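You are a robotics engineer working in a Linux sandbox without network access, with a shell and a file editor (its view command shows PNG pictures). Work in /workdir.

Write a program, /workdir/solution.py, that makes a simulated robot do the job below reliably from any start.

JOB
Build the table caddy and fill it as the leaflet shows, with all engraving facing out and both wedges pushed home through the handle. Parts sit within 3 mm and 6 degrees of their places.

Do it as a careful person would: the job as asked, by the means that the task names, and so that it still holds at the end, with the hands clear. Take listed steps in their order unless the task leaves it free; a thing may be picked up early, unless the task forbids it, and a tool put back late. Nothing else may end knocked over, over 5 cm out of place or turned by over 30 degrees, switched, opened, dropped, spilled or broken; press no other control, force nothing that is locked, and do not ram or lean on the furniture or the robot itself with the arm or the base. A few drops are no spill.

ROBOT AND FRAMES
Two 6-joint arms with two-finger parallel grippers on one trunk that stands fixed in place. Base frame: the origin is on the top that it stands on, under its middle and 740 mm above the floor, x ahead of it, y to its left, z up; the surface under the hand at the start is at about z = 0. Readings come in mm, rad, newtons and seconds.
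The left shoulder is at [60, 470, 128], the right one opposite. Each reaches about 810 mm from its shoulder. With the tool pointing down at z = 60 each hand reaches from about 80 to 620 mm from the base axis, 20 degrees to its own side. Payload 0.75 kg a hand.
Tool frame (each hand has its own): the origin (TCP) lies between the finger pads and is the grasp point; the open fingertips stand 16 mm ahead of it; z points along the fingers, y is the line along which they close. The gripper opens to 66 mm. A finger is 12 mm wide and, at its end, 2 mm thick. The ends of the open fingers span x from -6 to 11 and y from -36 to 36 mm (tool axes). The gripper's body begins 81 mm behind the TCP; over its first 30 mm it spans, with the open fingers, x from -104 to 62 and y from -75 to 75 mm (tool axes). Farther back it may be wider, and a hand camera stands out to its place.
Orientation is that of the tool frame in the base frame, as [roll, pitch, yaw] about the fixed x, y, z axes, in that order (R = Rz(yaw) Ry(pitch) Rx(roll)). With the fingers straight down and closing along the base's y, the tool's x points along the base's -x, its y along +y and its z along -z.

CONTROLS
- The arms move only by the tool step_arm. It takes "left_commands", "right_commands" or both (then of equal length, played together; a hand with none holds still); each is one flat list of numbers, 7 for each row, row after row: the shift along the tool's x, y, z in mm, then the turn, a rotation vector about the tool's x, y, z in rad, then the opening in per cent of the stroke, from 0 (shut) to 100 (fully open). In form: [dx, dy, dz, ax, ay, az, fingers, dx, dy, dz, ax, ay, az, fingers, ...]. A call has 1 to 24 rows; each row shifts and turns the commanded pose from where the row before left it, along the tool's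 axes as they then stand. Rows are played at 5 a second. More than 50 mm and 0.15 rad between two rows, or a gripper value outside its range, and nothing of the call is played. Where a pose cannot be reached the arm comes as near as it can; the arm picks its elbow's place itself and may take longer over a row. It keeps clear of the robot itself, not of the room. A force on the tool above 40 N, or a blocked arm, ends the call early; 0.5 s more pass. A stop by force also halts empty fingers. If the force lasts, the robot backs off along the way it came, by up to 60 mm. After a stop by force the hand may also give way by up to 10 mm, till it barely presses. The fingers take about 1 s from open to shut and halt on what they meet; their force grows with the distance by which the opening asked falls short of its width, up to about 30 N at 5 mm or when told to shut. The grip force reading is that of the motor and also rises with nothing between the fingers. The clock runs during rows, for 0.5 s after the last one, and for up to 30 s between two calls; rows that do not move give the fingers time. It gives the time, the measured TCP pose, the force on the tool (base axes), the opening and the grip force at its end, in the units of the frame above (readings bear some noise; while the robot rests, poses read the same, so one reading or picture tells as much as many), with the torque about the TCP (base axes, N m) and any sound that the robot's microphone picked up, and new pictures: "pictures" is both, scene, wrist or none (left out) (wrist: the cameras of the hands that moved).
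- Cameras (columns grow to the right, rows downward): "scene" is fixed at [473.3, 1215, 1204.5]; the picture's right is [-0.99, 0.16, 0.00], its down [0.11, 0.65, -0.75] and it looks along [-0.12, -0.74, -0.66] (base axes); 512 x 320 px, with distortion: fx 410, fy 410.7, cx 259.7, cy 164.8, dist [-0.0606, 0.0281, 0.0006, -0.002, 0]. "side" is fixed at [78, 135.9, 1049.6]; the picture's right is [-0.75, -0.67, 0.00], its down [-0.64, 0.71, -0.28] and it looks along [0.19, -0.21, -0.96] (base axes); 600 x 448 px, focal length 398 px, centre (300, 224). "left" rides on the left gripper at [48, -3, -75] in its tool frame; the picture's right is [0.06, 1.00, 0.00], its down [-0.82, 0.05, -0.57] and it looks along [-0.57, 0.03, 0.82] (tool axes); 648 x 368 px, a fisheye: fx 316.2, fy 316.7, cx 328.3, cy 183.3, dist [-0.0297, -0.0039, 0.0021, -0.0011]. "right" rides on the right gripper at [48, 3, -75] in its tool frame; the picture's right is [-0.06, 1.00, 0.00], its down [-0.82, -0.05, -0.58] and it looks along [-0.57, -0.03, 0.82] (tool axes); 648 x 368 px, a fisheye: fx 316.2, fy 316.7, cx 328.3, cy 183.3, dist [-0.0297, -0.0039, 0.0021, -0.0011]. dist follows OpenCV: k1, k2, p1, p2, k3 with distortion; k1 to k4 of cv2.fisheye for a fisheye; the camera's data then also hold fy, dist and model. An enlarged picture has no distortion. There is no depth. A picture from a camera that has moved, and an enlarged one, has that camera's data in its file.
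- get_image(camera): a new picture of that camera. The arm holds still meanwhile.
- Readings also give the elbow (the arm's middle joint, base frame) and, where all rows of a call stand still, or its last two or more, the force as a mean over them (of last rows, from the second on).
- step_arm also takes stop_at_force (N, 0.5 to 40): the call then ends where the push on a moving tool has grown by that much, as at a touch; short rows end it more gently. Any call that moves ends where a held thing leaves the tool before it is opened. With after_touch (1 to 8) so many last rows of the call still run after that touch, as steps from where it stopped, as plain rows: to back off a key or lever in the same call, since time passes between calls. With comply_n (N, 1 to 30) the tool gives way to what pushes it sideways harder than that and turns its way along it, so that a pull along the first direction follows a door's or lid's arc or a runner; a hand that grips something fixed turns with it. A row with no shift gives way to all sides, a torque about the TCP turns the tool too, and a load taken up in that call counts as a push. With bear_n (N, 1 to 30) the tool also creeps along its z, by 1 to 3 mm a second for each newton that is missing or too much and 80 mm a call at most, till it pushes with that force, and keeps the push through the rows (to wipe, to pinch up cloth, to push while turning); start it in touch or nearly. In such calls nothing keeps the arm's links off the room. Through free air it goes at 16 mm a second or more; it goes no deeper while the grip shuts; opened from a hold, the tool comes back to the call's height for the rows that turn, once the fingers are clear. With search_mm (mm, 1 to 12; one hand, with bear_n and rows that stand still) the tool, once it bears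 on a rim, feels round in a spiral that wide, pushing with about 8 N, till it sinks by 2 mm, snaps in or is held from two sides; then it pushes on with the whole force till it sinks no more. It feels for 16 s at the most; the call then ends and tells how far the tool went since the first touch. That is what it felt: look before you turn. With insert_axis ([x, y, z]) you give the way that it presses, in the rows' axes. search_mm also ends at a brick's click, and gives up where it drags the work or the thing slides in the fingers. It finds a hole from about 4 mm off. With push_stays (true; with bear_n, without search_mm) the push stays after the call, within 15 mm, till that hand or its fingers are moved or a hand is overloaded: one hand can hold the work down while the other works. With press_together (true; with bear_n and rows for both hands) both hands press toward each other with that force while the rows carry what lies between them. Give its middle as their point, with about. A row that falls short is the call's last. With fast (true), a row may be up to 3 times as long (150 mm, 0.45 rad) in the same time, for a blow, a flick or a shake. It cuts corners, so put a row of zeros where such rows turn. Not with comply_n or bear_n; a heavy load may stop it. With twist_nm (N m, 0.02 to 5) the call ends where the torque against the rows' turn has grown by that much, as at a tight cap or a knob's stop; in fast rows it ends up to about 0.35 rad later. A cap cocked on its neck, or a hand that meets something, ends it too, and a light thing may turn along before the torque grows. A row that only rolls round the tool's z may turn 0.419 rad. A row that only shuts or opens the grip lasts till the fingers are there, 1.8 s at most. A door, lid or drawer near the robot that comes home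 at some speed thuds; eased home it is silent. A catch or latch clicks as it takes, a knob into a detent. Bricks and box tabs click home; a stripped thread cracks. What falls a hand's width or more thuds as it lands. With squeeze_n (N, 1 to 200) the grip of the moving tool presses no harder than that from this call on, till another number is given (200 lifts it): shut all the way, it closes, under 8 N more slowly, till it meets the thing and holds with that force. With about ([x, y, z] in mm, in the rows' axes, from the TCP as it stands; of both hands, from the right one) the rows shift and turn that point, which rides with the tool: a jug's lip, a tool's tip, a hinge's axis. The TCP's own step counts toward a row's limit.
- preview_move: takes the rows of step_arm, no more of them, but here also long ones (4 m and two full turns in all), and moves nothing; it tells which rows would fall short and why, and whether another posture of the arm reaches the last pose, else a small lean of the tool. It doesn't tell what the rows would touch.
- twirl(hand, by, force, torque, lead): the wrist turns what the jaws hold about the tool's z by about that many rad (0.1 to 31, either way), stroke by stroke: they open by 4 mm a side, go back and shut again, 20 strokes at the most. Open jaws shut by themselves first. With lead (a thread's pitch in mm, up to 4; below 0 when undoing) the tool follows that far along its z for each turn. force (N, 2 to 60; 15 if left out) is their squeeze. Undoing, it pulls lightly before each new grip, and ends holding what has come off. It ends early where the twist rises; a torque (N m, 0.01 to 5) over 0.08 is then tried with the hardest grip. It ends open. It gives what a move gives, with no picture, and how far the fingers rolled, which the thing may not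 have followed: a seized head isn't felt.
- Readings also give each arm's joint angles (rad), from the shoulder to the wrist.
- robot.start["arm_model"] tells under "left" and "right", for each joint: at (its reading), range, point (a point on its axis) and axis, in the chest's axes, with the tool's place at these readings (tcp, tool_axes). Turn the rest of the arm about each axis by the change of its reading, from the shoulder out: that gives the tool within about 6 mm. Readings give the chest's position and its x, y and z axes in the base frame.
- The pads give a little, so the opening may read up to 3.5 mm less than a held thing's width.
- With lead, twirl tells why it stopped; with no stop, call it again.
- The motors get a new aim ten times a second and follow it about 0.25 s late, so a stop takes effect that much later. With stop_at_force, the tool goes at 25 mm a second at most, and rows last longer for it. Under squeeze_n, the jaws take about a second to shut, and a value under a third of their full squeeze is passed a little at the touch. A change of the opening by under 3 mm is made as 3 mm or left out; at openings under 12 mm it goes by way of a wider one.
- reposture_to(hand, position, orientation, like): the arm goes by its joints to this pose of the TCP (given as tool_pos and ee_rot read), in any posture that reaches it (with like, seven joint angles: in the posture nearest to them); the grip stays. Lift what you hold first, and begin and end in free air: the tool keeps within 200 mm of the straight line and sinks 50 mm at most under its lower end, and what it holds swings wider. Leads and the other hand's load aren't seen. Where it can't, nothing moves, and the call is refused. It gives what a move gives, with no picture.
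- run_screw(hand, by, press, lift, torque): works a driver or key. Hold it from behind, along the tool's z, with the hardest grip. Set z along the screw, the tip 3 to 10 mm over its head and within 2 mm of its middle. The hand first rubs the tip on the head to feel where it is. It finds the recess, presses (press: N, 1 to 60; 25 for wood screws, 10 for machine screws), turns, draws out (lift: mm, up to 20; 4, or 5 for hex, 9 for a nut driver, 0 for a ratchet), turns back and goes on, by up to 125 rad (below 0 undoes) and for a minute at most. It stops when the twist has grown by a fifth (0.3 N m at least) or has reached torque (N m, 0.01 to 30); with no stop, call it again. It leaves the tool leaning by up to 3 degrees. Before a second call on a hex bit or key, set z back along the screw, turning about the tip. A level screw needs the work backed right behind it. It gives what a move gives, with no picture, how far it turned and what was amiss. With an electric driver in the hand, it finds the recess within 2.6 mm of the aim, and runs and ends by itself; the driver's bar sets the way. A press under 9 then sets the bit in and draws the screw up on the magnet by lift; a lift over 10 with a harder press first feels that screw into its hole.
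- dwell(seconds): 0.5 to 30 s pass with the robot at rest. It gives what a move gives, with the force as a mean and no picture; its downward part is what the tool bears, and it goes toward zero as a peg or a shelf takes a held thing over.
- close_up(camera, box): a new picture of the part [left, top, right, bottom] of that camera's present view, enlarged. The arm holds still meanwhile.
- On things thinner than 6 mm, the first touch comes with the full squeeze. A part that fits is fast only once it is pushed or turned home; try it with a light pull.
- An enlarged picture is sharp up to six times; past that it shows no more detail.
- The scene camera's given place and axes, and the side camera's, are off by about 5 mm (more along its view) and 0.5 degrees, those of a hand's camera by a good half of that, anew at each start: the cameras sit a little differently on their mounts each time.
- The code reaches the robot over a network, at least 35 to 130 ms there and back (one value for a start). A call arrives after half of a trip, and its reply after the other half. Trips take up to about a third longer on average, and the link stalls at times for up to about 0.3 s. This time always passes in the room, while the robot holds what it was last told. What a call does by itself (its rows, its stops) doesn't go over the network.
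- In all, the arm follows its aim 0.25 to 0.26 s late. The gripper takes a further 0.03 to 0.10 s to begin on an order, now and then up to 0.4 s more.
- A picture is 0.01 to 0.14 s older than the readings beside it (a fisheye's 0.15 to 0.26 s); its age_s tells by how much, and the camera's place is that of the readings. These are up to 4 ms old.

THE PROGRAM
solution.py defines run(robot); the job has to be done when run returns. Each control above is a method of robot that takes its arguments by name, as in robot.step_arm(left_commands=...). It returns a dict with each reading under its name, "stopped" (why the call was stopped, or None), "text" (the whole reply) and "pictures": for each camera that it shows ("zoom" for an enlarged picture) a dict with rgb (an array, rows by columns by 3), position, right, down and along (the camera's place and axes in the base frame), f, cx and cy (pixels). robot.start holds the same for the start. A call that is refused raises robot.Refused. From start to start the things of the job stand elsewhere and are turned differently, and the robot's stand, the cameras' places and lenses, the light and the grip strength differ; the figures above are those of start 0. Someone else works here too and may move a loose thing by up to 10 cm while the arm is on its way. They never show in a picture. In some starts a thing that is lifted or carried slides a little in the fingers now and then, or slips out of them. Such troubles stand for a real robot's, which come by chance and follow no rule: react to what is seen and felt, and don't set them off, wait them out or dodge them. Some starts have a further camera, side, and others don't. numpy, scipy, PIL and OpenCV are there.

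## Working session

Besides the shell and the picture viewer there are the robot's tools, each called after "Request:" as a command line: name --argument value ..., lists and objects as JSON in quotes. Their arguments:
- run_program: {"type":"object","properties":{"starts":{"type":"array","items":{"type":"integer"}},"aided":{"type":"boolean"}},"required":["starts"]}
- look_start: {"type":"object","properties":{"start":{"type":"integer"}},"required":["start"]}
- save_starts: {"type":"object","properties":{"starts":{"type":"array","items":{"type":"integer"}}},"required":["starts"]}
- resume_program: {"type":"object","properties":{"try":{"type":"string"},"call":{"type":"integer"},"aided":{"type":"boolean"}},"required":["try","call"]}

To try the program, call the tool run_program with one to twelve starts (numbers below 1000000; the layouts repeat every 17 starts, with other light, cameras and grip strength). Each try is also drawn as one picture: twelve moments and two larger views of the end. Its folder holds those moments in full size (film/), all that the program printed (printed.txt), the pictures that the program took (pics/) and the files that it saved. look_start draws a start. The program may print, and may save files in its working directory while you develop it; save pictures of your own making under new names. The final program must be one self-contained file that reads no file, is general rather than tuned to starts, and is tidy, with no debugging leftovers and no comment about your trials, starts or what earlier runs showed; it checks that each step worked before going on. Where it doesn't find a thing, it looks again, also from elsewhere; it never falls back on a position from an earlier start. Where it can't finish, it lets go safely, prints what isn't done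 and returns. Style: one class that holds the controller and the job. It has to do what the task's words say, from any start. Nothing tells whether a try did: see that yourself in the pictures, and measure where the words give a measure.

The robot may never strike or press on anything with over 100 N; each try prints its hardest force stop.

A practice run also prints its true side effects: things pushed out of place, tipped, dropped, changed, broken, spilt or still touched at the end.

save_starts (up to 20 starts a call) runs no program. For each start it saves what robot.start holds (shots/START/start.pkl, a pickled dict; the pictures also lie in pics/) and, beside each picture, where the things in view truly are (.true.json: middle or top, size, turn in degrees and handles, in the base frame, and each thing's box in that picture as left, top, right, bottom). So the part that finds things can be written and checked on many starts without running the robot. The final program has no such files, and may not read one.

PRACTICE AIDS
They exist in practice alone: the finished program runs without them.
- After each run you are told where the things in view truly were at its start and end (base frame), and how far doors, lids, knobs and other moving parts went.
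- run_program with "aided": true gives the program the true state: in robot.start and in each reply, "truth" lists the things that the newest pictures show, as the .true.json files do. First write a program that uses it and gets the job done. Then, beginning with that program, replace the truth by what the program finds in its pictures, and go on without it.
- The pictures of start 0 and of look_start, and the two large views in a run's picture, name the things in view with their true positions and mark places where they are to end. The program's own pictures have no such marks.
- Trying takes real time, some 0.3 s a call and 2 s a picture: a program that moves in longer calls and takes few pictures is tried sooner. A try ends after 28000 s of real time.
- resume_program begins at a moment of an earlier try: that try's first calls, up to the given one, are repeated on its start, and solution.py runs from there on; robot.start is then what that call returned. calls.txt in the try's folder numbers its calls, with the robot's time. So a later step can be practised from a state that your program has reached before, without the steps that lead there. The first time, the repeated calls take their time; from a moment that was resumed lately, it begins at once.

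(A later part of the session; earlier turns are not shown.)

```bash
cd /workdir && cat src/d_estimate.py src/e_motion.py
```

```text
class CaddyJob:
    """The controller of both arms, and the job that it does."""

    def __init__(self, robot):
        self.robot, self.troubles = robot, (RuntimeError, ValueError, robot.Refused)
        self.random = np.random.default_rng(0)
        self.things, self.slots = {}, {}
        self.state, self.cov = np.zeros(0), np.zeros((0, 0))
        self.read, self.anchor, self.joints, self.loads, self.mount, self.lens = {}, {}, {}, {}, {}, {}
        self.opening, self.grasp, self.source, self.snags = {hand: STROKE for hand in HANDS}, {}, None, []
        self.trim = {hand: np.zeros(6) for hand in HANDS}
        self.adrift, self.missing, self.scans, self.unexplored = set(), set(), [], dict(UNEXPLORED)
        self.tries, self.unsteady, self.doubted = dict.fromkeys(HANDLING, 0), {*IN_RACK, "deck"}, []
        for hand in HANDS:
            self.reserve(hand, [2.2 * DEG] * 6 + [0, 0.6 * DEG, 0.8 * DEG, 4 * DEG, 4 * DEG, 0])
            self.state[self.slots[hand]][6:] = np.array([0, 1, 0.6, 6, 6, 0]) * DEG
            self.reserve(hand + " play", PLAY)
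        self.take(robot.start)
        self.aim = dict(self.read)
        for hand in HANDS:
            self.mount[hand] = inv(self.read[hand]) @ camera_pose(robot.start["pictures"][hand])
            self.lens[hand] = make_lens(robot.start["pictures"][hand])
            self.put(hand + " camera", self.mount[hand], spread(3, 3, 3, 0.3, 0.3, 0.3), hand)

    # ------------------------------------------------------------ the estimate

    def reserve(self, name, doubt):
        """Gives a name its own part of the state, or starts that part afresh."""
        if name not in self.slots:
            self.slots[name] = slice(len(self.state), len(self.state) + len(doubt))
            self.state, self.cov = np.pad(self.state, (0, len(doubt))), np.pad(self.cov, (0, len(doubt)))
        part = self.slots[name]
        self.state[part] = self.cov[part] = self.cov[:, part] = 0
        self.cov[part, part] = np.diag(np.square(doubt))

    def put(self, name, T, doubt, parent=None):
        """Takes a thing to be at T in its parent's frame, give or take the doubt."""
        self.things[name] = Record(pose=T, parent=parent, shape=SHAPES.get(name), lead=0.03)
        self.reserve(name, doubt)

    def relative(self, name, frame):
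        return inv(self.where(frame)) @ self.where(name)

    def loosen(self, name, doubt, frame=None):
        """Adds to the doubt about a thing. The doubt is given in some frame, or else in its own."""
        root = np.diag(doubt) if frame is None else adjoint(inv(self.where(name)) @ frame) * doubt
        self.cov[self.slots[name], self.slots[name]] += root @ root.T

    def unsettle(self, name, share=1.0):
        """Allows for a thing having slid without notice: in the fingers, in its slot, or on the table."""
        parent = self.things[name].parent
        if parent in HANDS:
            self.loosen(name, share * spread(4, 0.2, 5, 1.5, 4, 0.6), self.where(parent) @ shift(z=TIP - 8))
        elif parent and SHAPES[name].flat and name != "deck":
            self.loosen(name, share * spread(1, 2, 0.5, 2, 0.3, 1))
        else:
            doubt = spread(0.7, 0.7, 2, 1, 1, 0.3) if parent else spread(5, 5, 0, 0, 0, 2)
            self.loosen(name, share * doubt, shift(*self.where(name)[:3, 3]))

    def take(self, reply):
        """Notes a reply's readings."""
        self.reply = reply
        for hand in HANDS:
            R = Rotation.from_euler("xyz", reply[hand + "_ee_rot"]).as_matrix()
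            self.note(hand, pose(R, reply[hand + "_tool_pos"]))

    def note(self, hand, T, least=40.0):
        """Notes a tool's reading. What the calibration leaves unexplained fades as the arm moves."""
        moved = span(self.anchor.setdefault(hand, T), T)
        if moved > least:
            keep, part, self.anchor[hand] = min(np.exp(-moved / 200), 0.97), self.slots[hand + " play"], T
            self.state[part] *= keep
            self.cov[part] *= keep
            self.cov[:, part] *= keep
            self.loosen(hand + " play", PLAY * np.sqrt(1 - keep ** 2))
        self.read[hand], self.joints[hand] = T, arm_joints(hand, T)
        frames = arm_frames(hand, self.joints[hand])
        self.loads[hand] = joint_loads(frames, joint_twists(frames))

    def true_joints(self, hand, state=None):
        errors = (self.state if state is None else state)[self.slots[hand]]
        return self.joints[hand] + errors[:6] + errors[6:] * self.loads[hand]

    def where(self, name, state=None):
        """The pose of a thing, or of a hand's tool."""
        state = self.state if state is None else state
        if name in HANDS:
            return arm_frames(name, self.true_joints(name, state))[-1] @ screw(state[self.slots[name + " play"]])
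        thing = self.things[name]
        T = thing.pose @ screw(state[self.slots[name]])
        return self.where(thing.parent, state) @ T if thing.parent else T

    def sway(self, name, state):
        """How a thing's twist about the base's origin depends on the state."""
        if name in HANDS:
            slope, own = np.zeros((6, len(state))), name + " play"
            twists = joint_twists(arm_frames(name, self.true_joints(name, state)))
            slope[:, self.slots[name]] = np.hstack([twists, twists * self.loads[name]])
        else:
            parent, own = self.things[name].parent, name
            slope = self.sway(parent, state) if parent else np.zeros((6, len(state)))
        slope[:, self.slots[own]] = adjoint(self.where(name, state))
        return slope

    def arm(self, hand, state=None):
        """The (pose, solids) pairs of an arm, the fingers first."""
        return (gripper(self.where(hand, state), self.reply[hand + "_opening"])
                + links(hand, self.true_joints(hand, state)))

    def visible_edges(self, view, names, state):
        """For each thing, the edges that nothing hides, in the thing's own frame."""
        camera = self.where(view.hand + " camera", state)
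        eye, shown = camera[:3, 3], {}
        poses = {name: self.where(name, state) for name, thing in self.things.items() if thing.shape}
        shapes = {name: self.things[name].shape for name in poses}
        arms = [placed(*part) for part in self.arm(view.hand, state)[:2] + self.arm(OTHER[view.hand], state)]
        for name in names:
            shape, T = shapes[name], poses[name]
            edges = (plate_edges if shape.flat else round_edges)(shape, apply(inv(T), eye))
            points = apply(T, edges[0])
            local = apply(inv(camera), points)
            keep = np.flatnonzero((local[:, 2] > 20) & (points[:, 2] > -20) & in_frame(view, project(view, local)))
            solids = arms + [placed(poses[n], s.solids) for n, s in shapes.items() if n != name and not s.flat]
            if len(keep):
                keep = keep[~blocked(np.vstack(solids), eye, points[keep], 1.0)]
            if len(keep) and "racks" in poses:
                beyond = points[keep] + 3 * (points[keep] - eye)
                backed = blocked(placed(poses["racks"], shapes["racks"].solids), eye, beyond, 1.0)
                keep = keep[~backed | (edges[3][keep] != FACE_ON_GROUND)]
            for other, plate_shape in shapes.items():
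                if other != name and plate_shape.flat and len(keep):
                    sight = plate_shape, apply(inv(poses[other]), eye), apply(inv(poses[other]), points[keep])
                    before, behind = plate_cuts(*sight, 0.5)
                    lost = before | behind & (edges[3][keep] == FACE_ON_GROUND)
                    if name == "pepper" and other in ("deck", *WEDGES):  # It is as dark as their holes and rims.
                        lost |= plate_cuts(*sight, 25)[1] & ~plate_cuts(*sight, -2)[1]
                    keep = keep[~lost]
            if len(keep) >= 8:
                shown[name] = [column[keep] for column in edges]
        return shown

    def relate(self, view, shown, state):
        """The edges in the camera's frame, and how the things' twists there depend on the state."""
        camera = view.hand + " camera"
        back, own = inv(self.where(camera, state)), self.sway(camera, state)
        points, tangents, outward, slopes = [], [], [], []
        for name, (P, T, N, _) in shown.items():
            D = back @ self.where(name, state)
            points.append(apply(D, P))
            tangents.append(T @ D[:3, :3].T)
            outward.append(N @ D[:3, :3].T)
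            slopes.append(adjoint(back) @ (self.sway(name, state) - own))
        owner = np.repeat(np.arange(len(shown)), [len(P) for P in points])
        kinds = np.concatenate([edges[3] for edges in shown.values()])
        return np.vstack(points), np.vstack(tangents), np.vstack(outward), kinds, owner, np.vstack(slopes)

    def rough_fit(self, view, names):
        """The likely state whose outlines lie nearest to the picture's edges, found by sampling."""
        shown = self.visible_edges(view, names, self.state)
        if not shown:
            return self.state
        points, tangents, outward, kinds, owner, slopes = self.relate(view, shown, self.state)
        usable = [np.flatnonzero((owner == k) & np.isin(kinds, (FACE_ON_RIM, FACE_ON_GROUND, BODY)))
                  for k in range(len(shown))]
        tints = [TINTS.get(name) if len(index) > 12 else None for name, index in zip(shown, usable)]
        usable = [index if len(index) > 12 else np.flatnonzero((owner == k) & (kinds != RIM_ON_GROUND))
                  for k, index in enumerate(usable)]
        total = sum(map(len, usable))
        if total < 8:
            return self.state
        pick = np.concatenate([index[::min(total // 120, len(index) // 25) + 1] for index in usable])
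        view.edges.update({tint: edge_distances(edge_sectors(view, tint)) for tint in set(tints) - set(view.edges)})
        maps = np.vstack(list(view.edges.values()))
        points, owner = points[pick], owner[pick]
        normals = edge_lines(view, points, tangents[pick], outward[pick])[1]
        sectors = np.round(np.arctan2(normals[:, 1], normals[:, 0]) * 8 / np.pi).astype(int) % 16
        sectors += 16 * np.array([list(view.edges).index(tint) for tint in tints])[owner]
        values, vectors = np.linalg.eigh(slopes @ self.cov @ slopes.T)
        basis = self.cov @ slopes.T @ vectors / np.sqrt(np.maximum(values, 1e-12))
        twists = (slopes @ basis).reshape(len(shown), 6, -1)[owner]
        moves = (twists[:, :3] + np.cross(twists[:, 3:], points[:, :, None], axis=1)).astype(np.float32)
        draws = self.random.normal(size=(3000, basis.shape[1])) * np.linspace(0, 1.4, 3000)[:, None] ** 0.5
        for limit in np.array([14, 10, 7, 5, 3]) * max(1, view.focal[0] / 450):
            moved = points.astype(np.float32) + np.moveaxis(moves @ draws.T.astype(np.float32), 2, 0)
            index = np.clip(project(view, moved) + 0.5, 0, view.size - 1).astype(int)
            cost = np.minimum(maps[sectors, index[..., 1], index[..., 0]].astype(float) / limit, 1).mean(1)
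            elite = draws[np.argsort(cost + 0.002 * np.square(draws).sum(1))[:20]]
            parents = elite[self.random.integers(0, [[6], [20], [20]], (3, 800))]
            draws = np.vstack([elite, parents[0] + 0.6 * (parents[1] - parents[2])
                               + 0.01 * limit * self.random.normal(size=parents[0].shape)])
        return self.state + basis @ elite[0]

    def fit(self, view, names, rough=False):
        """Fits outlines to a picture. Gives the new state and covariance, and the share of edges found."""
        state = self.rough_fit(view, names) if rough else self.state
        first, slack = 7 * max(1, view.focal[0] / 450), {}
        for step, reach in enumerate((first, first * 0.7, first * 0.5, 2.5, 2.5)):
            if step % 2 == 0:
                shown = self.visible_edges(view, names, state)
                if not shown:
                    return Record(state=self.state, cov=self.cov, found=0, share={}, count={})
            points, tangents, outward, kinds, owner, slopes = self.relate(view, shown, state)
            extra = np.array([slack.get(name, np.zeros(6)) for name in shown])
            points = points + extra[owner, :3] + np.cross(extra[owner, 3:], points)
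            pixels, normals, gradients = edge_lines(view, points, tangents, outward)
            offsets, clarity = seek_edges(view, pixels, normals, kinds, reach)
            rows = np.zeros((len(points), len(slopes)))
            rows[np.arange(len(points))[:, None], 6 * owner[:, None] + np.arange(6)] = np.c_[
                gradients, np.cross(points, gradients)]
            scale = np.linalg.norm(gradients, axis=1)
            trust = clarity * TRUST[kinds] / (0.3 + 0.08 * scale ** 2)
            noise = block_diag(*(sight_noise(points[owner == k].mean(0)) for k in range(len(shown))))
            link = self.cov @ slopes.T
            prior, done, misses = slopes @ link + noise, slopes @ (state - self.state) + extra.ravel(), offsets
            for _ in range(4):
                weights = trust / (1 + (misses / (0.3 * reach + 0.1 * scale)) ** 2) ** 2
                information = rows.T @ (rows * weights[:, None])
                gain = np.linalg.inv(np.eye(len(slopes)) + information @ prior)
                pull = gain @ (rows.T @ (weights * offsets) + information @ done)
                misses = offsets - rows @ (prior @ pull - done)
            state, slack = self.state + link @ pull, dict(zip(shown, (noise @ pull).reshape(-1, 6)))
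        cov = self.cov - link @ gain @ information @ link.T
        found = (clarity > 0.3) & (np.abs(misses) < 0.8 + np.where(kinds < BODY, 0.25, 0.55) * scale)
        return Record(state=state, cov=(cov + cov.T) / 2, found=found.sum(),
                      share={n: np.average(found[owner == k], weights=TRUST[kinds][owner == k])
                             for k, n in enumerate(shown)},
                      count={n: len(edges[0]) for n, edges in shown.items()})

    def snap(self, hand, points=None):
        """A picture from a hand's camera: the whole of it, or enlarged around some points."""
        if points is None:
            picture = self.robot.get_image(camera=hand)["pictures"][hand]
        else:
            whole = self.lens[hand]
            pixels = np.clip(project(whole, apply(inv(self.where(hand + " camera")), points)), 0, whole.size)
            low, high = pixels.min(0), pixels.max(0)
            half = np.clip((high - low).max() / 2 + 10, 60, whole.size[1] / 2)
            middle = np.clip((low + high) / 2, half, whole.size - half)
            box = np.r_[middle - half, middle + half].tolist()
            picture = self.robot.close_up(camera=hand, box=box)["pictures"]["zoom"]
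        self.note(hand, camera_pose(picture) @ inv(self.mount[hand]), 0.4)
        self.note(OTHER[hand], self.read[OTHER[hand]], 0.4)
        return make_view(picture, hand)

    def match(self, view, names, rough=False):
        """Takes in what a picture shows of some things. Gives how well it shows them, and notes those missing."""
< truncated lines 247-267 >
...name].solids])

    # ------------------------------------------------------------ planning

    def motor_joints(self, hand, q):
        """The readings at which the joints truly stand at q."""
        frames, errors = arm_frames(hand, q), self.state[self.slots[hand]]
        return q - errors[:6] - errors[6:] * joint_loads(frames, joint_twists(frames))

    def reach(self, hand, T):
        """The joint angles for a tool pose, or None where it is out of reach."""
        q = arm_joints(hand, T)
        motor = q - self.state[self.slots[hand]][:6]
        return q if q[2] > JOINT_LOW[2] and (motor > JOINT_LOW).all() and (motor < JOINT_HIGH).all() else None

    def carried(self, by):
        """The things that go along with a hand or with another thing."""
        own = [name for name, thing in self.things.items() if thing.shape and thing.parent == by]
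        return own + [name for other in own for name in self.carried(other)]

    def scene(self, ignore):
        """The (pose, solids) pairs of all that stands on the table."""
        return STAND + [(self.where(name), thing.shape.solids)
                        for name, thing in self.things.items() if thing.shape and name not in ignore]

    def obstacles(self, hand, ignore=(), other_arm=True):
        """Everything that this arm must keep off."""
        scene = gather(TABLE + self.scene([*ignore, *self.carried(hand)])
                       + [(np.eye(4), [zone]) for zone in self.unexplored.values()])
        if other_arm:
            scene.planes = np.vstack([scene.planes, gather(self.arm(OTHER[hand])).planes - [0, 0, 0, ARM_MARGIN]])
        return scene

    def body(self, hand):
        """The gripper in the tool's frame, with what it holds."""
        return gather(gripper(np.eye(4), self.reply[hand + "_opening"])
                      + [(self.relative(name, hand), SHAPES[name].solids) for name in self.carried(hand)])

    def clearance(self, hand, q, body, scene):
        frames = arm_frames(hand, q)
        cloud = np.vstack([apply(frames[6], body.points), apply(frames[1], UPPER_ARM[0].points),
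                           apply(frames[2], LOWER_ARM[0].points)])
        around = apply(inv(frames[6]), scene.points)
        around = around[((around > body.points.min(0) - 30) & (around < body.points.max(0) + 30)).all(1)]
        return min(distances(scene.planes, cloud).min(), distances(body.planes, around).min(initial=np.inf))

    def room_at(self, hand, T, body, scene):
        q = self.reach(hand, T)
        return -np.inf if q is None else self.clearance(hand, q, body, scene)

    def raised(self, hand, T, rise):
        """Joint angles for a pose higher up, drawn in towards the shoulder as far as that takes."""
        inward = unit((SHOULDER[hand] - T[:3, 3]) * [1, 1, 0])
        for draw in (0, 25, 50, 90, 140):
            q = self.reach(hand, shift(*(inward * draw + [0, 0, rise])) @ T)
            if q is not None:
                return q
        return None

    def route(self, hand, goal, margin=MARGIN):
        """Joint angles along a free way to a tool pose, or None."""
        here, start, end = self.where(hand), self.true_joints(hand), self.reach(hand, goal)
        body, scene = self.body(hand), self.obstacles(hand)
        if end is None or self.clearance(hand, end, body, scene) < 0:
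            return None
        ends = [(q, self.clearance(hand, q, body, scene) - 2) for q in (start, end)]

        def free(q):
            need = min(margin, *(room + 0.15 * np.abs((q - other) * LEVERS).max() for other, room in ends))
            return self.clearance(hand, q, body, scene) >= need

        def between(a, b):
            return np.linspace(a, b, int(np.abs((b - a) * LEVERS).max() / 12) + 2)[1:]

        def joined(a, b):
            steps = between(a, b)
            return all(free(q) for k in (3, 1, 4, 2, 0) for q in steps[k::5])

        if joined(start, end):
            return [start, *between(start, end)]
        nodes = [self.raised(hand, T, rise) for T in (here, goal) for rise in (30, 60, 110, 180)]
        nodes += [self.reach(hand, T @ shift(z=-back)) for T in (here, goal) for back in (30, 70, 130)]
        nodes = [q for q in nodes + [self.reach(hand, PARKED[hand]), (start + end) / 2] if q is not None]
        for a, b in self.random.integers(len(nodes), size=(70, 2)):
            q = (nodes[a] + nodes[b]) / 2 + self.random.normal(size=6) * [0.25, 0.2, 0.2, 0.2, 0.2, 0.4]
            nodes.append(np.clip(q, JOINT_LOW + 0.1, JOINT_HIGH - 0.1))
        nodes = np.array([start, end] + list(filter(free, nodes)))
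        lengths, sound = np.linalg.norm((nodes[:, None] - nodes) * LEVERS, axis=2) + 30, set()
        for _ in range(400):
            before, chain = dijkstra(lengths, indices=1, return_predecessors=True)[1], [0]
            if before[0] < 0:
                return None
            while chain[-1] != 1:
                chain.append(before[chain[-1]])
            for a, b in zip(chain, chain[1:]):
                if (a, b) not in sound and not joined(nodes[a], nodes[b]):
                    lengths[a, b] = lengths[b, a] = np.inf
                    break
                sound.add((a, b))
            else:
                return [start] + [q for a, b in zip(chain, chain[1:]) for q in between(nodes[a], nodes[b])]
        return None

    # ------------------------------------------------------------ moving

    def command(self, hand, T):
        """The pose to command for the tool to be truly at T."""
        q = arm_joints(hand, T @ inv(screw(self.state[self.slots[hand + " play"]])))
        return arm_frames(hand, self.motor_joints(hand, q))[-1]

    def play(self, hand, aims, rest=0, **options):
        """Commands poses one after the other, then rests for some rows."""
        rows, last = [], self.aim[hand]
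        for aim in aims:
            step = gap(last, aim)
            count = int(max(np.linalg.norm(step[:3]) / 48, np.linalg.norm(step[3:]) / 0.145)) + 1
            rows += [blend(last, aim, (k + 1) / count) for k in range(count)]
            last = aim
        rows += [last] * rest
        for k in range(0, len(rows), 24):
            numbers = []
            for aim in rows[k:k + 24]:
                step = gap(self.aim[hand], aim)
                step = np.r_[step[:3].round(1), step[3:].round(4)]
                numbers += [*step.tolist(), float(100 * self.opening[hand] / STROKE)]
                self.aim[hand] = self.aim[hand] @ pose(rot(step[3:]), step[:3])
            self.take(self.robot.step_arm(**{hand + "_commands": numbers}, **options))
            if "short" in self.reply["text"]:
                self.adrift.add(hand)
            if self.reply["stopped"] or span(self.aim[hand], self.read[hand]) > 60:
                self.aim[hand] = self.read[hand]
                self.adrift.add(hand)
                raise RuntimeError(f"the {hand} arm was stopped: {self.reply['stopped']}")
            if any(self.carried(either) and not self.holds(either) for either in HANDS):
                raise RuntimeError("a thing has left the fingers")

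    def realign(self, hand):
        """Rows go on from the robot's own aim, which a stop or a release may shift. This sets it anew."""
        T = self.aim[hand]
        try:
            self.take(self.robot.reposture_to(
                hand=hand, position=T[:3, 3].tolist(), like=list(self.reply[hand + "_joint angles"]),
                orientation=Rotation.from_matrix(T[:3, :3]).as_euler("xyz").tolist()))
            self.adrift.discard(hand)
        except self.robot.Refused:
            self.adrift.add(hand)

    def travel(self, hand, goal, rest=2, path=None):
        """Moves the tool to a pose through free air."""
        for margin in (MARGIN, MARGIN / 2, MARGIN / 2, MARGIN / 3):
            path = path or self.route(hand, goal, margin)
        if path is None:
            raise RuntimeError(f"no free way for the {hand} arm")
        if hand in self.adrift:
            self.realign(hand)
        self.trim[hand] = np.zeros(6)
        poses = [arm_frames(hand, q)[-1] for q in path]
        steps = [gap(A, B) for A, B in zip(poses, poses[1:])]
        times = np.cumsum([0] + [max(np.linalg.norm(s[:3]) / 40, np.linalg.norm(s[3:]) / 0.13) for s in steps])
        count = int(times[-1] * 1.15) + 2
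        phase = np.arange(1, count + 1) / count
        moments = (phase - 0.1 * np.sin(2 * np.pi * phase)) * times[-1]
        joints = np.array([np.interp(moments, times, column) for column in np.transpose(path)]).T
        self.play(hand, [self.command(hand, arm_frames(hand, q)[-1]) for q in joints], rest)
        if hand in self.adrift or span(self.aim[hand], self.read[hand]) > 25:
            self.realign(hand)
        self.open_wide(hand)

    def room(self, hand):
        return self.clearance(hand, self.true_joints(hand), self.body(hand), self.obstacles(hand))

    def lift_clear(self, hand):
        """Raises a hand until what it holds is off all else."""
        for _ in range(3):
            higher = shift(z=30) @ self.where(hand)
            if self.room(hand) < 4 and self.reach(hand, higher) is not None:
                self.slide(hand, higher, 8)

    def open_wide(self, hand):
        """Takes empty fingers out of the camera's view, if they have the room."""
        if self.opening[hand] < STROKE and not self.carried(hand) and self.clearance(
                hand, self.true_joints(hand), empty_gripper(STROKE), self.obstacles(hand)) > 8:
            self.grip(hand, STROKE, 3, squeeze_n=200)

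    def park(self, hand):
        if span(self.where(hand), PARKED[hand]) > 60:
            self.travel(hand, PARKED[hand], 0)

    def trimmed(self, hand, T):
        """The joint angles to command so that the tool, held back by friction, comes to rest at T."""
        return arm_joints(hand, self.command(hand, T)) + self.trim[hand]

    def slide(self, hand, goal, pace=10.0, rest=0, **options):
        """Moves the tool straight to a pose."""
        start, end = self.aim[hand], arm_frames(hand, self.trimmed(hand, goal))[-1]
        count = int(span(start, end) / pace) + 1
        self.play(hand, [blend(start, end, (k + 1) / count) for k in range(count)], rest, **options)

    def ease(self, hand, goal, strain=7.0):
        """Moves the tool to a pose bit by bit, and gives up where it is held back by more than the strain."""
        start, end = self.aim[hand], arm_frames(hand, self.trimmed(hand, goal))[-1]
        way, count = unit((end - start)[:3, 3]), int(span(start, end) / 7) + 1
        strain += (end - self.command(hand, goal))[:3, 3] @ way
        for k in range(count):
            self.play(hand, [blend(start, end, (k + share) / count) for share in (0.5, 1)], k == count - 1)
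            if (self.aim[hand] - self.read[hand])[:3, 3] @ way > strain:
                return False
        return True

    def run_in(self, hand, goal, back):
        """Backs off and comes in again. Every joint comes from afar, so its friction acts the same each time."""
        start = arm_joints(hand, shift(*back) @ goal) - arm_joints(hand, goal)
        start = np.where(np.abs(start) > np.abs(RUN_UP) / 2, np.sign(start), np.sign(RUN_UP)) * np.maximum(
            np.abs(start), np.abs(RUN_UP))
        start[1] = min(start[1], RUN_UP[1])
        q = self.trimmed(hand, goal)
        self.play(hand, [arm_frames(hand, q + start * share)[-1]
                         for share in (0.35, 0.7, 1, 1, 0.8, 0.6, 0.4, 0.2, 0)], 2)

    def miss(self, hand, goal, back, points):
        """How far points of the tool's frame lie from where they should. Along the way back it counts less."""
        errors = apply(self.where(hand), points) - apply(goal, points)
        along = errors @ unit(back)
        return max(np.linalg.norm(errors - np.outer(along, unit(back)), axis=1).max(), np.abs(along).max() / 3)

    def settle(self, hand, goal, back, points, tolerance, runs=5):
        """Runs in to a pose again and again, each time aiming off by what the run before missed."""
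        for run in range(runs):
            tried = self.trim[hand].any()
            target = goal if tried else shift(*10 * unit(back)) @ goal
            self.run_in(hand, target, back)
            miss = self.miss(hand, target, back, points)
            if tried and miss < tolerance * (1 + 0.1 * run):
                break
            self.correct(hand, target, 0.4 if tried and miss < 3 else 1)

    def correct(self, hand, goal, share):
        """Aims off by a share of what the tool now misses."""
        error = arm_joints(hand, goal) - arm_joints(hand, self.where(hand))
        self.trim[hand] = np.clip(self.trim[hand] + share * error, -3 * DEG, 3 * DEG)

    def dipped(self, hand, T, point, depth):
        """A tool pose after the shoulder alone has lowered a point of the tool's frame."""
        q = arm_joints(hand, T)
        q[1] += depth / np.linalg.norm((apply(T, point) - SHOULDER[hand])[:2])
        return arm_frames(hand, q)[-1] @ inv(arm_frames(hand, arm_joints(hand, T))[-1]) @ T

    def grip(self, hand, opening, rows=3, **options):
        self.opening[hand] = opening
        self.play(hand, [], rows, **options)

    # ------------------------------------------------------------ looking

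    def viewpoint(self, hand, target, bearing, tilt, distance, roll):
        """The tool pose from which the hand's camera has a point ahead of the fingers."""
        sight = pose(None, target) @ turn("z", bearing) @ turn("y", -tilt) @ turn("z", roll) @ DOWN
        return sight @ shift(z=-distance) @ turn("y", 20) @ shift(*-self.mount[hand][:3, 3])

    def watch(self, hand, points, bearing, tilt, distance, roll=0.0, ignore=()):
        """Brings a hand's camera to where it has a clear view of some points, near the view asked for."""
        target, wish = (points.min(0) + points.max(0)) / 2, np.array([bearing, tilt, distance, roll])
        body, scene = self.body(hand), self.obstacles(hand)
        screens = gather(self.scene([*ignore, *self.carried(hand)]) + self.arm(OTHER[hand])).planes
        sparse, choices = points[::len(points) // 40 + 1], []
        for k in range(160):
            change = self.random.normal(size=4) * k / 80
            T = self.viewpoint(hand, target, *(wish + change * [25, 12, 40, 35]))
            if self.room_at(hand, T, body, scene) > MARGIN:
                hidden = blocked(screens, apply(T, self.mount[hand][:3, 3]), sparse, -1.0).mean()
                choices.append((np.linalg.norm(change) + 6 * hidden, k, T))
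            if choices and min(choices)[0] < k / 60:
                break
        for _, _, T in sorted(choices)[:3]:
            path = self.route(hand, T)
            if path:
                self.travel(hand, T, 3, path)
                return True
        return False

    def look(self, hand, names, points=None, rough=False):
        return self.match(self.snap(hand, points), names, rough)
```

```bash
cd /workdir && cat aid.py dev_res.py dev_drop.py dev_all.py ed.py build.py
```

```text
from dev import *
class Aid(Dev):
    NAMES={'ketchup bottle':'ketchup','mustard bottle':'mustard','salt shaker':'salt','pepper shaker':'pepper','toothpick dispenser':'toothpicks'}
    def search(s,name,wrong):
        t=time.process_time(); r=super().search(name,wrong); s.log('SEARCH',name,round(r[0],2),apply(r[1],SHAPES[name].middle).round(),round(heading(r[1][:3,0])),'up' if r[1][2,2]>.5 else 'lying',len(s.scans),f'{time.process_time()-t:.1f}s'); return r
    def confirm(s,name,T,hand=None):
        ok=super().confirm(name,T,hand); T=s.where(name); s.log('CONFIRM',name,bool(ok),apply(T,SHAPES[name].middle).round(1),round(heading(T[:3,0]),1),'tilt',round(np.degrees(np.arccos(np.clip(T[2,2],-1,1))),1)); return ok
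    def orient(s,view,name):
        t=s.things[name]; a=t.lead; r=super().orient(view,name); s.log('ORIENT',name,view.n,round(r,2),'diff',round(t.lead-a,3),'kept' if s.things[name] is t else 'TURNED'); return r
    def scan(s,*a,**k):
        n=len(s.scans); super().scan(*a,**k)
        if len(s.scans)>n: s.scans[-1].n=s.n; s.log('scan',s.n,a)
    def truth(s,*names):
        for t in s.robot.last.get('truth',[]):
            if any(n in t['name'] for n in names): s.log('   truth',t['name'],t['centre'],t['yaw'],t['tilt'])
    def run_in(s,hand,goal,back):
        super().run_in(hand,goal,back)
        T=s.where(hand); s.log('   run',hand,'err',T[:3,3]-goal[:3,3],np.degrees(rotvec(T[:3,:3]@goal[:3,:3].T)),'q',np.degrees(arm_joints(hand,T)-arm_joints(hand,goal)),'F',s.reply[hand+'_wrist_force'])
    def miss(s,*a):
        m=super().miss(*a); s.log('      miss',round(m,2)); return m
    def rel(s,name,place=None):
        s.log(name,'vs place',deg(gap(ON_BASE[name] if place is None else place,s.relative(name,'base'))).round(1))
    def enter(s,name,seat,gate,side,aside,look):
        ok=super().enter(name,seat,gate,side,aside,look); s.log('ENTER',name,gate.level,gate.tilt*side,ok,s.offset(name,seat(gate.level)).ravel().round(1),'F',s.reply[s.things[name].parent+'_wrist_force']); return ok
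    def sink(s,name,seat,level,look):
        ok=super().sink(name,seat,level,look); s.log('SINK',name,level,ok,s.offset(name,seat(level)).ravel().round(1),'F',s.reply[s.things[name].parent+'_wrist_force'],'base',xyz(s.where('base'))[[0,1,5]].round()); return ok
    def choose_grasp(s,hand,name,choices,here,goal,ignore=()):
        t=time.process_time(); r=super().choose_grasp(hand,name,choices,here,goal,ignore)
        if r[1] is None: s.log('GRASP none',hand,name,len(choices),f'{time.process_time()-t:.1f}s'); return r
        ends=[T@r[1].pose for T in (here,None if goal is None else goal@inv(r[2])) if T is not None]
        s.log('GRASP',hand,name,round(r[0],1),'w',r[1].width,'at',apply(r[1].pose,[PAD,0,TIP]).round(),'skew',np.degrees(gap(r[1].held,r[1].pose)[3:]).round(),'q',*[np.degrees(arm_joints(hand,A)).round() for A in ends],'z',*[A[:3,2] for A in ends],f'{time.process_time()-t:.1f}s')
        return r
    def seize(s,hand,name,*a):
        super().seize(hand,name,*a); s.log('SEIZED',hand,name,'opening',s.reply[hand+'_opening'])
    def meeting(s,name,choices):
        t=time.process_time(); g,T=super().meeting(name,choices); s.log('MEET',name,len(choices),apply(g.pose,[PAD,0,TIP]).round(),xyz(T).round(),f'{time.process_time()-t:.1f}s'); return g,T
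    def search_fallen(s,name,last,wrong):
        t=time.process_time(); r=super().search_fallen(name,last,wrong); s.log('FALLEN',name,round(r[0],2),apply(r[1],SHAPES[name].middle).round(),'n',r[1][:3,2],'x',r[1][:3,0],len(s.scans),f'{time.process_time()-t:.1f}s')
        pickle.dump((s.memory(),name,last,wrong,[c.n for c in s.scans]),open(f'fallen_{s.n:03d}.pkl','wb')); return r
    def drag(s,name):
        a=apply(s.where(name),SHAPES[name].middle); t=time.process_time(); ok=super().drag(name); s.log('DRAG',name,ok,a.round(),'->',apply(s.where(name),SHAPES[name].middle).round(),f'{time.process_time()-t:.1f}s'); return ok
    def play(s,hand,aims,rest=0,**o):
        super().play(hand,aims,rest,**o)
        if 'bear_n' in o: s.log('   bore',hand,(s.read[hand]-s.aim[hand])[:3,3].round(1),'F',s.reply[hand+'_wrist_force'],'tip',apply(s.where(hand),[PAD,0,TIP]).round(1))
    def approach(s,hand,name,g):
        s.log('approach',hand,name,apply(s.where(name)@g.pose,[PAD,0,TIP]).round(),'z',(s.where(name)@g.pose)[:3,2],'y',(s.where(name)@g.pose)[:3,1]); super().approach(hand,name,g)
    def rescue(s,name,goal):
        super().rescue(name,goal); s.log('RESCUED',name)
    def watch(s,hand,points,*a,**k):
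        ok=super().watch(hand,points,*a,**k); d=points.mean(0)-s.where(hand+' camera')[:3,3]
        s.log('watch',hand,[round(float(x)) for x in a[:4]],ok,'got',round(heading(d)),round(np.degrees(np.arccos(-unit(d)[2]))),round(np.linalg.norm(d))); return ok
    def realign(s,hand):
        a=s.read[hand]; super().realign(hand); s.log('realign',hand,round(span(a,s.read[hand]),1),hand in s.adrift)
    def face(s,view,name):
        ink=super().face(view,name); s.log('INK',name,view.n,round(ink,3))
    def check(s,name,swing):
        ok=super().check(name,swing); s.log('CHECK',name,swing,ok,apply(s.where(name),SHAPES[name].middle).round(1),'n',s.where(name)[:3,2]); return ok
    def at_home(s,name):
        ok=super().at_home(name); s.rel(name); s.log('HOME' if ok else 'NOTE not home',name); return ok
    def pick(s,hand,name,*a):
        super().pick(hand,name,*a); s.mark('held_'+name.replace(' ','_'))
    def install(s,name):
        super().install(name); s.mark(name.replace(' ','_'))
    def survey(s):
        super().survey(); s.calib(); s.mark('surveyed')
    def put_aside(s,name,depth=0):
        s.log('NOTE aside',name); super().put_aside(name,depth)
    def slide_base(s):
        ok=super().slide_base(); s.log('BASE',ok,xyz(s.where('base'))[[0,1,5]].round())
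        if ok: s.mark('based')
        return ok
    def persist(s,name,step):
        def logged(f):
            def g(*a):
                try: return f(*a)
                except Exception as e:
                    if not getattr(e,'noted',0):
                        e.noted=1; s.log('NOTE',e,'|',type(e).__name__,' '.join(f.name for f in traceback.extract_tb(e.__traceback__)[1:])); s.mark(f'trouble{s.robot.calls}')
                        if not isinstance(e,RuntimeError): s.log(traceback.format_exc())
                    raise
            return g
        if not hasattr(type(s),'wrapped'):
            type(s).wrapped=1
            for m in ('locate','recover'): setattr(type(s),m,logged(getattr(type(s),m)))
        super().persist(name,logged(step))
    def guarded(s,f):
        try: f()
        except Exception: s.log(traceback.format_exc())
        s.log('cpu',round(time.process_time()))

class Dropper(Aid):
    """practice: lets each listed thing fall once while it is carried"""
    TRUE={'first':'','second':'','end wall':'end wall','long wall':'engraved','handle':'handle','deck':'deck','wedge':'wedge','plaque':'plaque','salt':'salt','pepper':'pepper','toothpicks':'toothpick','ketchup':'ketchup','mustard':'mustard'}
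    def arm_drops(s,names,seed):
        s.drops=set(names); s.dice=np.random.default_rng(seed); s.cut=None
    def set_in(s,name,entered=False):
        if name in getattr(s,'drops',()):
            s.drops.discard(name); s.tries[name]=7; s.cut=(name,min(s.dice.uniform(0.05,1.2),1.0))
        super().set_in(name,entered)
    def play(s,hand,aims,rest=0,**o):
        if getattr(s,'cut',None) and s.carried(hand) and len(aims)>2:
            (name,f),s.cut=s.cut,None; k=max(int(f*len(aims)),2)
            super().play(hand,aims[:k-1],0 if f<1 else 3)
            s.opening[hand]=min(s.grasp[hand].width+9,66)
            try: super().play(hand,aims[k-1:k+1],2)
            except RuntimeError: pass
            s.opening[hand]=0; s.reply[hand+'_opening']=0
            s.dropped=name; s.log('NOTE DROP',name,round(f,2),xyz(s.where(name)).round())
            raise RuntimeError('dropped')
        super().play(hand,aims,rest,**o)
    def snap(s,hand,points=None):
        v=super().snap(hand,points)
        if getattr(s,'dropped',None) and points is None:
            key=[w for k,w in s.TRUE.items() if w and k in s.dropped]
            s.truth(*key)
        return v
    def rescue(s,name,goal):
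        s.dropped=None; return super().rescue(name,goal)
    def install(s,name):
        if ORDER.index(name)>s.stop_after: raise RuntimeError('enough')
        try: super().install(name)
        except RuntimeError as e:
            s.log('NOTE FAILED',name,e); raise
    stop_after=99
    def rack_plaque(s):
        if s.stop_after>5: super().rack_plaque()
def find_mark(robot,pattern):
    import glob
    for f in sorted(glob.glob('/workdir/runs/'+pattern)):
        d=pickle.load(open(f,'rb'))
        if abs(d['reply']['time']-robot.start['time'])<0.3 and np.allclose(d['reply']['left_tool_pos'],robot.start['left_tool_pos'],atol=2): return f
def go_on(j,names):
    try:
        for name in names:
            if name==WEDGES[0] and span(j.relative('plaque','racks'),SPARE_SLOT)>30: j.rack_plaque()
            j.install(name)
    except RuntimeError as e: j.log('NOTE FAILED',e); print('failed',e)
    j.recover(); j.park('left'); j.park('right')
import sys,re
sys.path.insert(0,'/workdir')
from aid import *
def run(robot):
    f=find_mark(robot,'04[5-9]*/mark_trouble*.pkl') or find_mark(robot,'0[5-9]*/mark_trouble*.pkl')
    L=open(os.path.dirname(f)+'/log.txt').read().split('\n'); tag=os.path.basename(f)[5:-4]
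    k=[i for i,l in enumerate(L) if f'MARK {tag} ' in l][0]
    name=(['deck']+[m[1] for l in L[:k] if (m:=re.search(r'NOTE DROP (.*?) [\d.]+ ',l))])[-1]
    j=Aid(robot,f); j.tries[name]=7; j.log('resumed',f,name)
    j.guarded(lambda: (j.recover(),go_on(j,[name])))
import sys
sys.path.insert(0,'/workdir')
from aid import *
def run(robot):
    j=Dropper(robot); j.stop_after=5
    j.arm_drops(ORDER,int(abs(robot.start['left_tool_pos'][0])*10))
    j.guarded(j.do_job)
import sys
sys.path.insert(0,'/workdir')
from aid import *
def run(robot):
    j=Aid(robot)
    j.guarded(j.do_job)
def sub(path, old, new, count=1):
    path='/workdir/'+path
    s=open(path).read(); assert old in s, (path, old); open(path,'w').write(s.replace(old,new) if count==0 else s.replace(old,new,count))
def between(path, first, after, new):
    """replace from the text `first` up to (not including) the text `after`"""
    path='/workdir/'+path
    s=open(path).read(); a=s.index(first); b=s.index(after,a) if after else len(s); open(path,'w').write(s[:a]+new+s[b:])
A,B,M,C,D,E,F='src/a_geometry.py src/b_shapes.py src/b2_models.py src/c_pictures.py src/d_estimate.py src/e_motion.py src/f_handling.py'.split()
G,H='src/g_finding.py','src/h_job.py'
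import glob,sys
src=''.join(open(f).read() for f in sorted(glob.glob('/workdir/src/*.py'),key=lambda f:(f.split('/')[-1][0],f.split('/')[-1][1]!='_',f)))
open('/workdir/job.py','w').write(src)
if len(sys.argv)>1: open('/workdir/solution.py','w').write(src)
```

```bash
cd /workdir && cat lg.py; grep -nE "NOTE|MARK|GRASP|HOME|vs place" runs/055_start87/log.txt | sed -n 1,200p | cut -c1-220 | tail -70
```

```text
# lg.py RUN [pattern] : condensed log
import sys,re
pat=sys.argv[2] if len(sys.argv)>2 else 'ENTER|SINK|STOP|Error|vs place|File'
import glob
for f in sorted(glob.glob(f'/workdir/runs/{sys.argv[1]}*/log.txt')):
    print('==',f.split('/')[-2])
    for l in open(f):
        if re.search(pat,l): print(re.sub(r' +',' ',l.rstrip())[:230])
831:[1268] GRASP left near long wall 5.4 w 5.6 at [ 0. 38.  0.] skew [0. 0. 0.] q [-67.  19.  96.  -0.  65. 112.] z [-0.  0. -1.] 0.0s
832:[1268] GRASP right near long wall 11.9 w 5.6 at [-4. 16.  0.] skew [0. 0. 0.] q [  4.  -4. 131.  -0.  52.  13.] z [ 0.   -0.01 -1.  ] 0.0s
833:[1268] GRASP none left near long wall 2288 0.7s
847:[1292] MARK held_near_long_wall call 585
849:[1292] GRASP left near long wall 5.4 w 5.6 at [ 0. 38.  0.] skew [0. 0. 0.] q [-67.  19.  96.  -0.  65. 112.] z [-0.  0. -1.] 0.0s
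957:[1478] near long wall vs place [ 0.3 -0.3 -0.7  0.6 -0.   0. ]
958:[1478] HOME near long wall
959:[1478] MARK near_long_wall call 681
968:[1504] GRASP none left far long wall 0 0.0s
969:[1504] GRASP left far long wall 5.8 w 5.6 at [ 0. 38.  0.] skew [0. 0. 0.] q [-40.   8. 112.   3.  58.  49.] [-71.  40.  60.  -0.  80. -72.] z [ 0.06 -0.   -1.  ] [-0.  0. -1.] 0.1s
979:[1521] MARK held_far_long_wall call 699
980:[1528] NOTE DROP far long wall 0.69 [222.  19. 185.  91.   1.  -1.]
981:[1528] NOTE dropped | RuntimeError step set_in set_in travel play
982:[1528] MARK trouble701 call 701
1045:[1589] GRASP none left far long wall 0 0.0s
1046:[1589] GRASP none left far long wall 18 0.0s
1047:[1589] GRASP none left far long wall 18 0.0s
1048:[1589] GRASP none left far long wall 18 0.0s
1049:[1589] GRASP none right far long wall 0 0.0s
1050:[1589] GRASP none left far long wall 0 0.0s
1051:[1589] GRASP left far long wall 10.1 w 50.0 at [80. 25. -0.] skew [0. 0. 0.] q [ -38.   31.   98.  -85.   62. -143.] z [-0.29 -0.89 -0.35] 0.1s
1052:[1589] GRASP right far long wall 10.8 w 5.6 at [61. 34.  0.] skew [0. 0. 0.] q [61. 25. 79.  0. 55. 79.] z [ 0.17  0.31 -0.93] 0.1s
1062:[1611] MARK held_far_long_wall call 735
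1063:[1611] NOTE the far long wall has no room for a good grasp | RuntimeError step rescue rescue rescue
1064:[1611] MARK trouble735 call 735
1104:[1685] GRASP none left far long wall 0 0.0s
1105:[1685] GRASP none left far long wall 18 0.0s
1106:[1685] GRASP none left far long wall 18 0.0s
1107:[1685] GRASP none left far long wall 18 0.0s
1108:[1685] GRASP none right far long wall 0 0.0s
1109:[1685] GRASP none left far long wall 0 0.0s
1110:[1685] GRASP none left far long wall 2312 0.5s
1111:[1685] GRASP right far long wall 11.8 w 5.6 at [-3. 34.  0.] skew [0. 0. 0.] q [  7.  16. 103.  -0.  61.  17.] z [ 0. -0. -1.] 0.0s
1121:[1705] MARK held_far_long_wall call 781
1122:[1705] NOTE the far long wall has no room for a good grasp | RuntimeError step rescue rescue rescue
1123:[1705] MARK trouble781 call 781
1164:[1789] GRASP none left far long wall 0 0.0s
1165:[1789] GRASP none left far long wall 18 0.0s
1166:[1789] GRASP none left far long wall 18 0.0s
1167:[1789] GRASP none left far long wall 18 0.0s
1168:[1789] GRASP none right far long wall 0 0.0s
1169:[1789] GRASP none left far long wall 0 0.0s
1170:[1789] GRASP none left far long wall 2312 0.5s
1171:[1789] GRASP right far long wall 11.8 w 5.6 at [-3. 34.  0.] skew [0. 0. 0.] q [ 12.  -0. 126.   0.  55. -30.] z [ 0.  0. -1.] 0.0s
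1184:[1810] MARK held_far_long_wall call 827
1185:[1810] NOTE the far long wall has no room for a good grasp | RuntimeError step rescue rescue rescue
1186:[1810] MARK trouble827 call 827
1235:[1900] GRASP none left far long wall 0 0.0s
1236:[1900] GRASP none left far long wall 18 0.0s
1237:[1900] GRASP none left far long wall 18 0.0s
1238:[1900] GRASP none left far long wall 18 0.0s
1239:[1900] GRASP none right far long wall 0 0.0s
1240:[1900] GRASP none left far long wall 0 0.0s
1241:[1900] GRASP left far long wall 8.8 w 5.6 at [-66.  34.  -1.] skew [ 7.  0. -2.] q [ -76.   49.   46.    2.   79. -107.] z [ 0.05 -0.1  -0.99] 0.1s
1242:[1900] GRASP right far long wall 11.7 w 5.6 at [-3. 34.  0.] skew [0. 0. 0.] q [ 74.   8. 114.   0.  58.  45.] z [-0. -0. -1.] 0.0s
1252:[1922] MARK held_far_long_wall call 872
1253:[1922] NOTE the far long wall has no room for a good grasp | RuntimeError step rescue rescue rescue
1254:[1922] MARK trouble872 call 872
1300:[2002] GRASP none left far long wall 0 0.0s
1301:[2002] GRASP none left far long wall 18 0.0s
1302:[2002] GRASP none left far long wall 18 0.0s
1303:[2002] GRASP none left far long wall 18 0.0s
1304:[2002] GRASP none right far long wall 0 0.0s
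1305:[2002] GRASP none left far long wall 0 0.0s
1306:[2002] GRASP left far long wall 8.5 w 5.6 at [-3. 34.  0.] skew [0. 0. 0.] q [-79.  54.  41.  30.  82. -85.] z [ 0.49  0.02 -0.87] 0.2s
1307:[2002] GRASP right far long wall 11.7 w 5.6 at [-3. 34.  0.] skew [0. 0. 0.] q [60. 22. 93.  0. 65. 57.] z [-0.01 -0.   -1.  ] 0.0s
1317:[2023] MARK held_far_long_wall call 914
1318:[2023] NOTE the far long wall has no room for a good grasp | RuntimeError step rescue rescue rescue
1319:[2023] MARK trouble914 call 914
1320:[2023] NOTE FAILED far long wall the far long wall has no room for a good grasp
```

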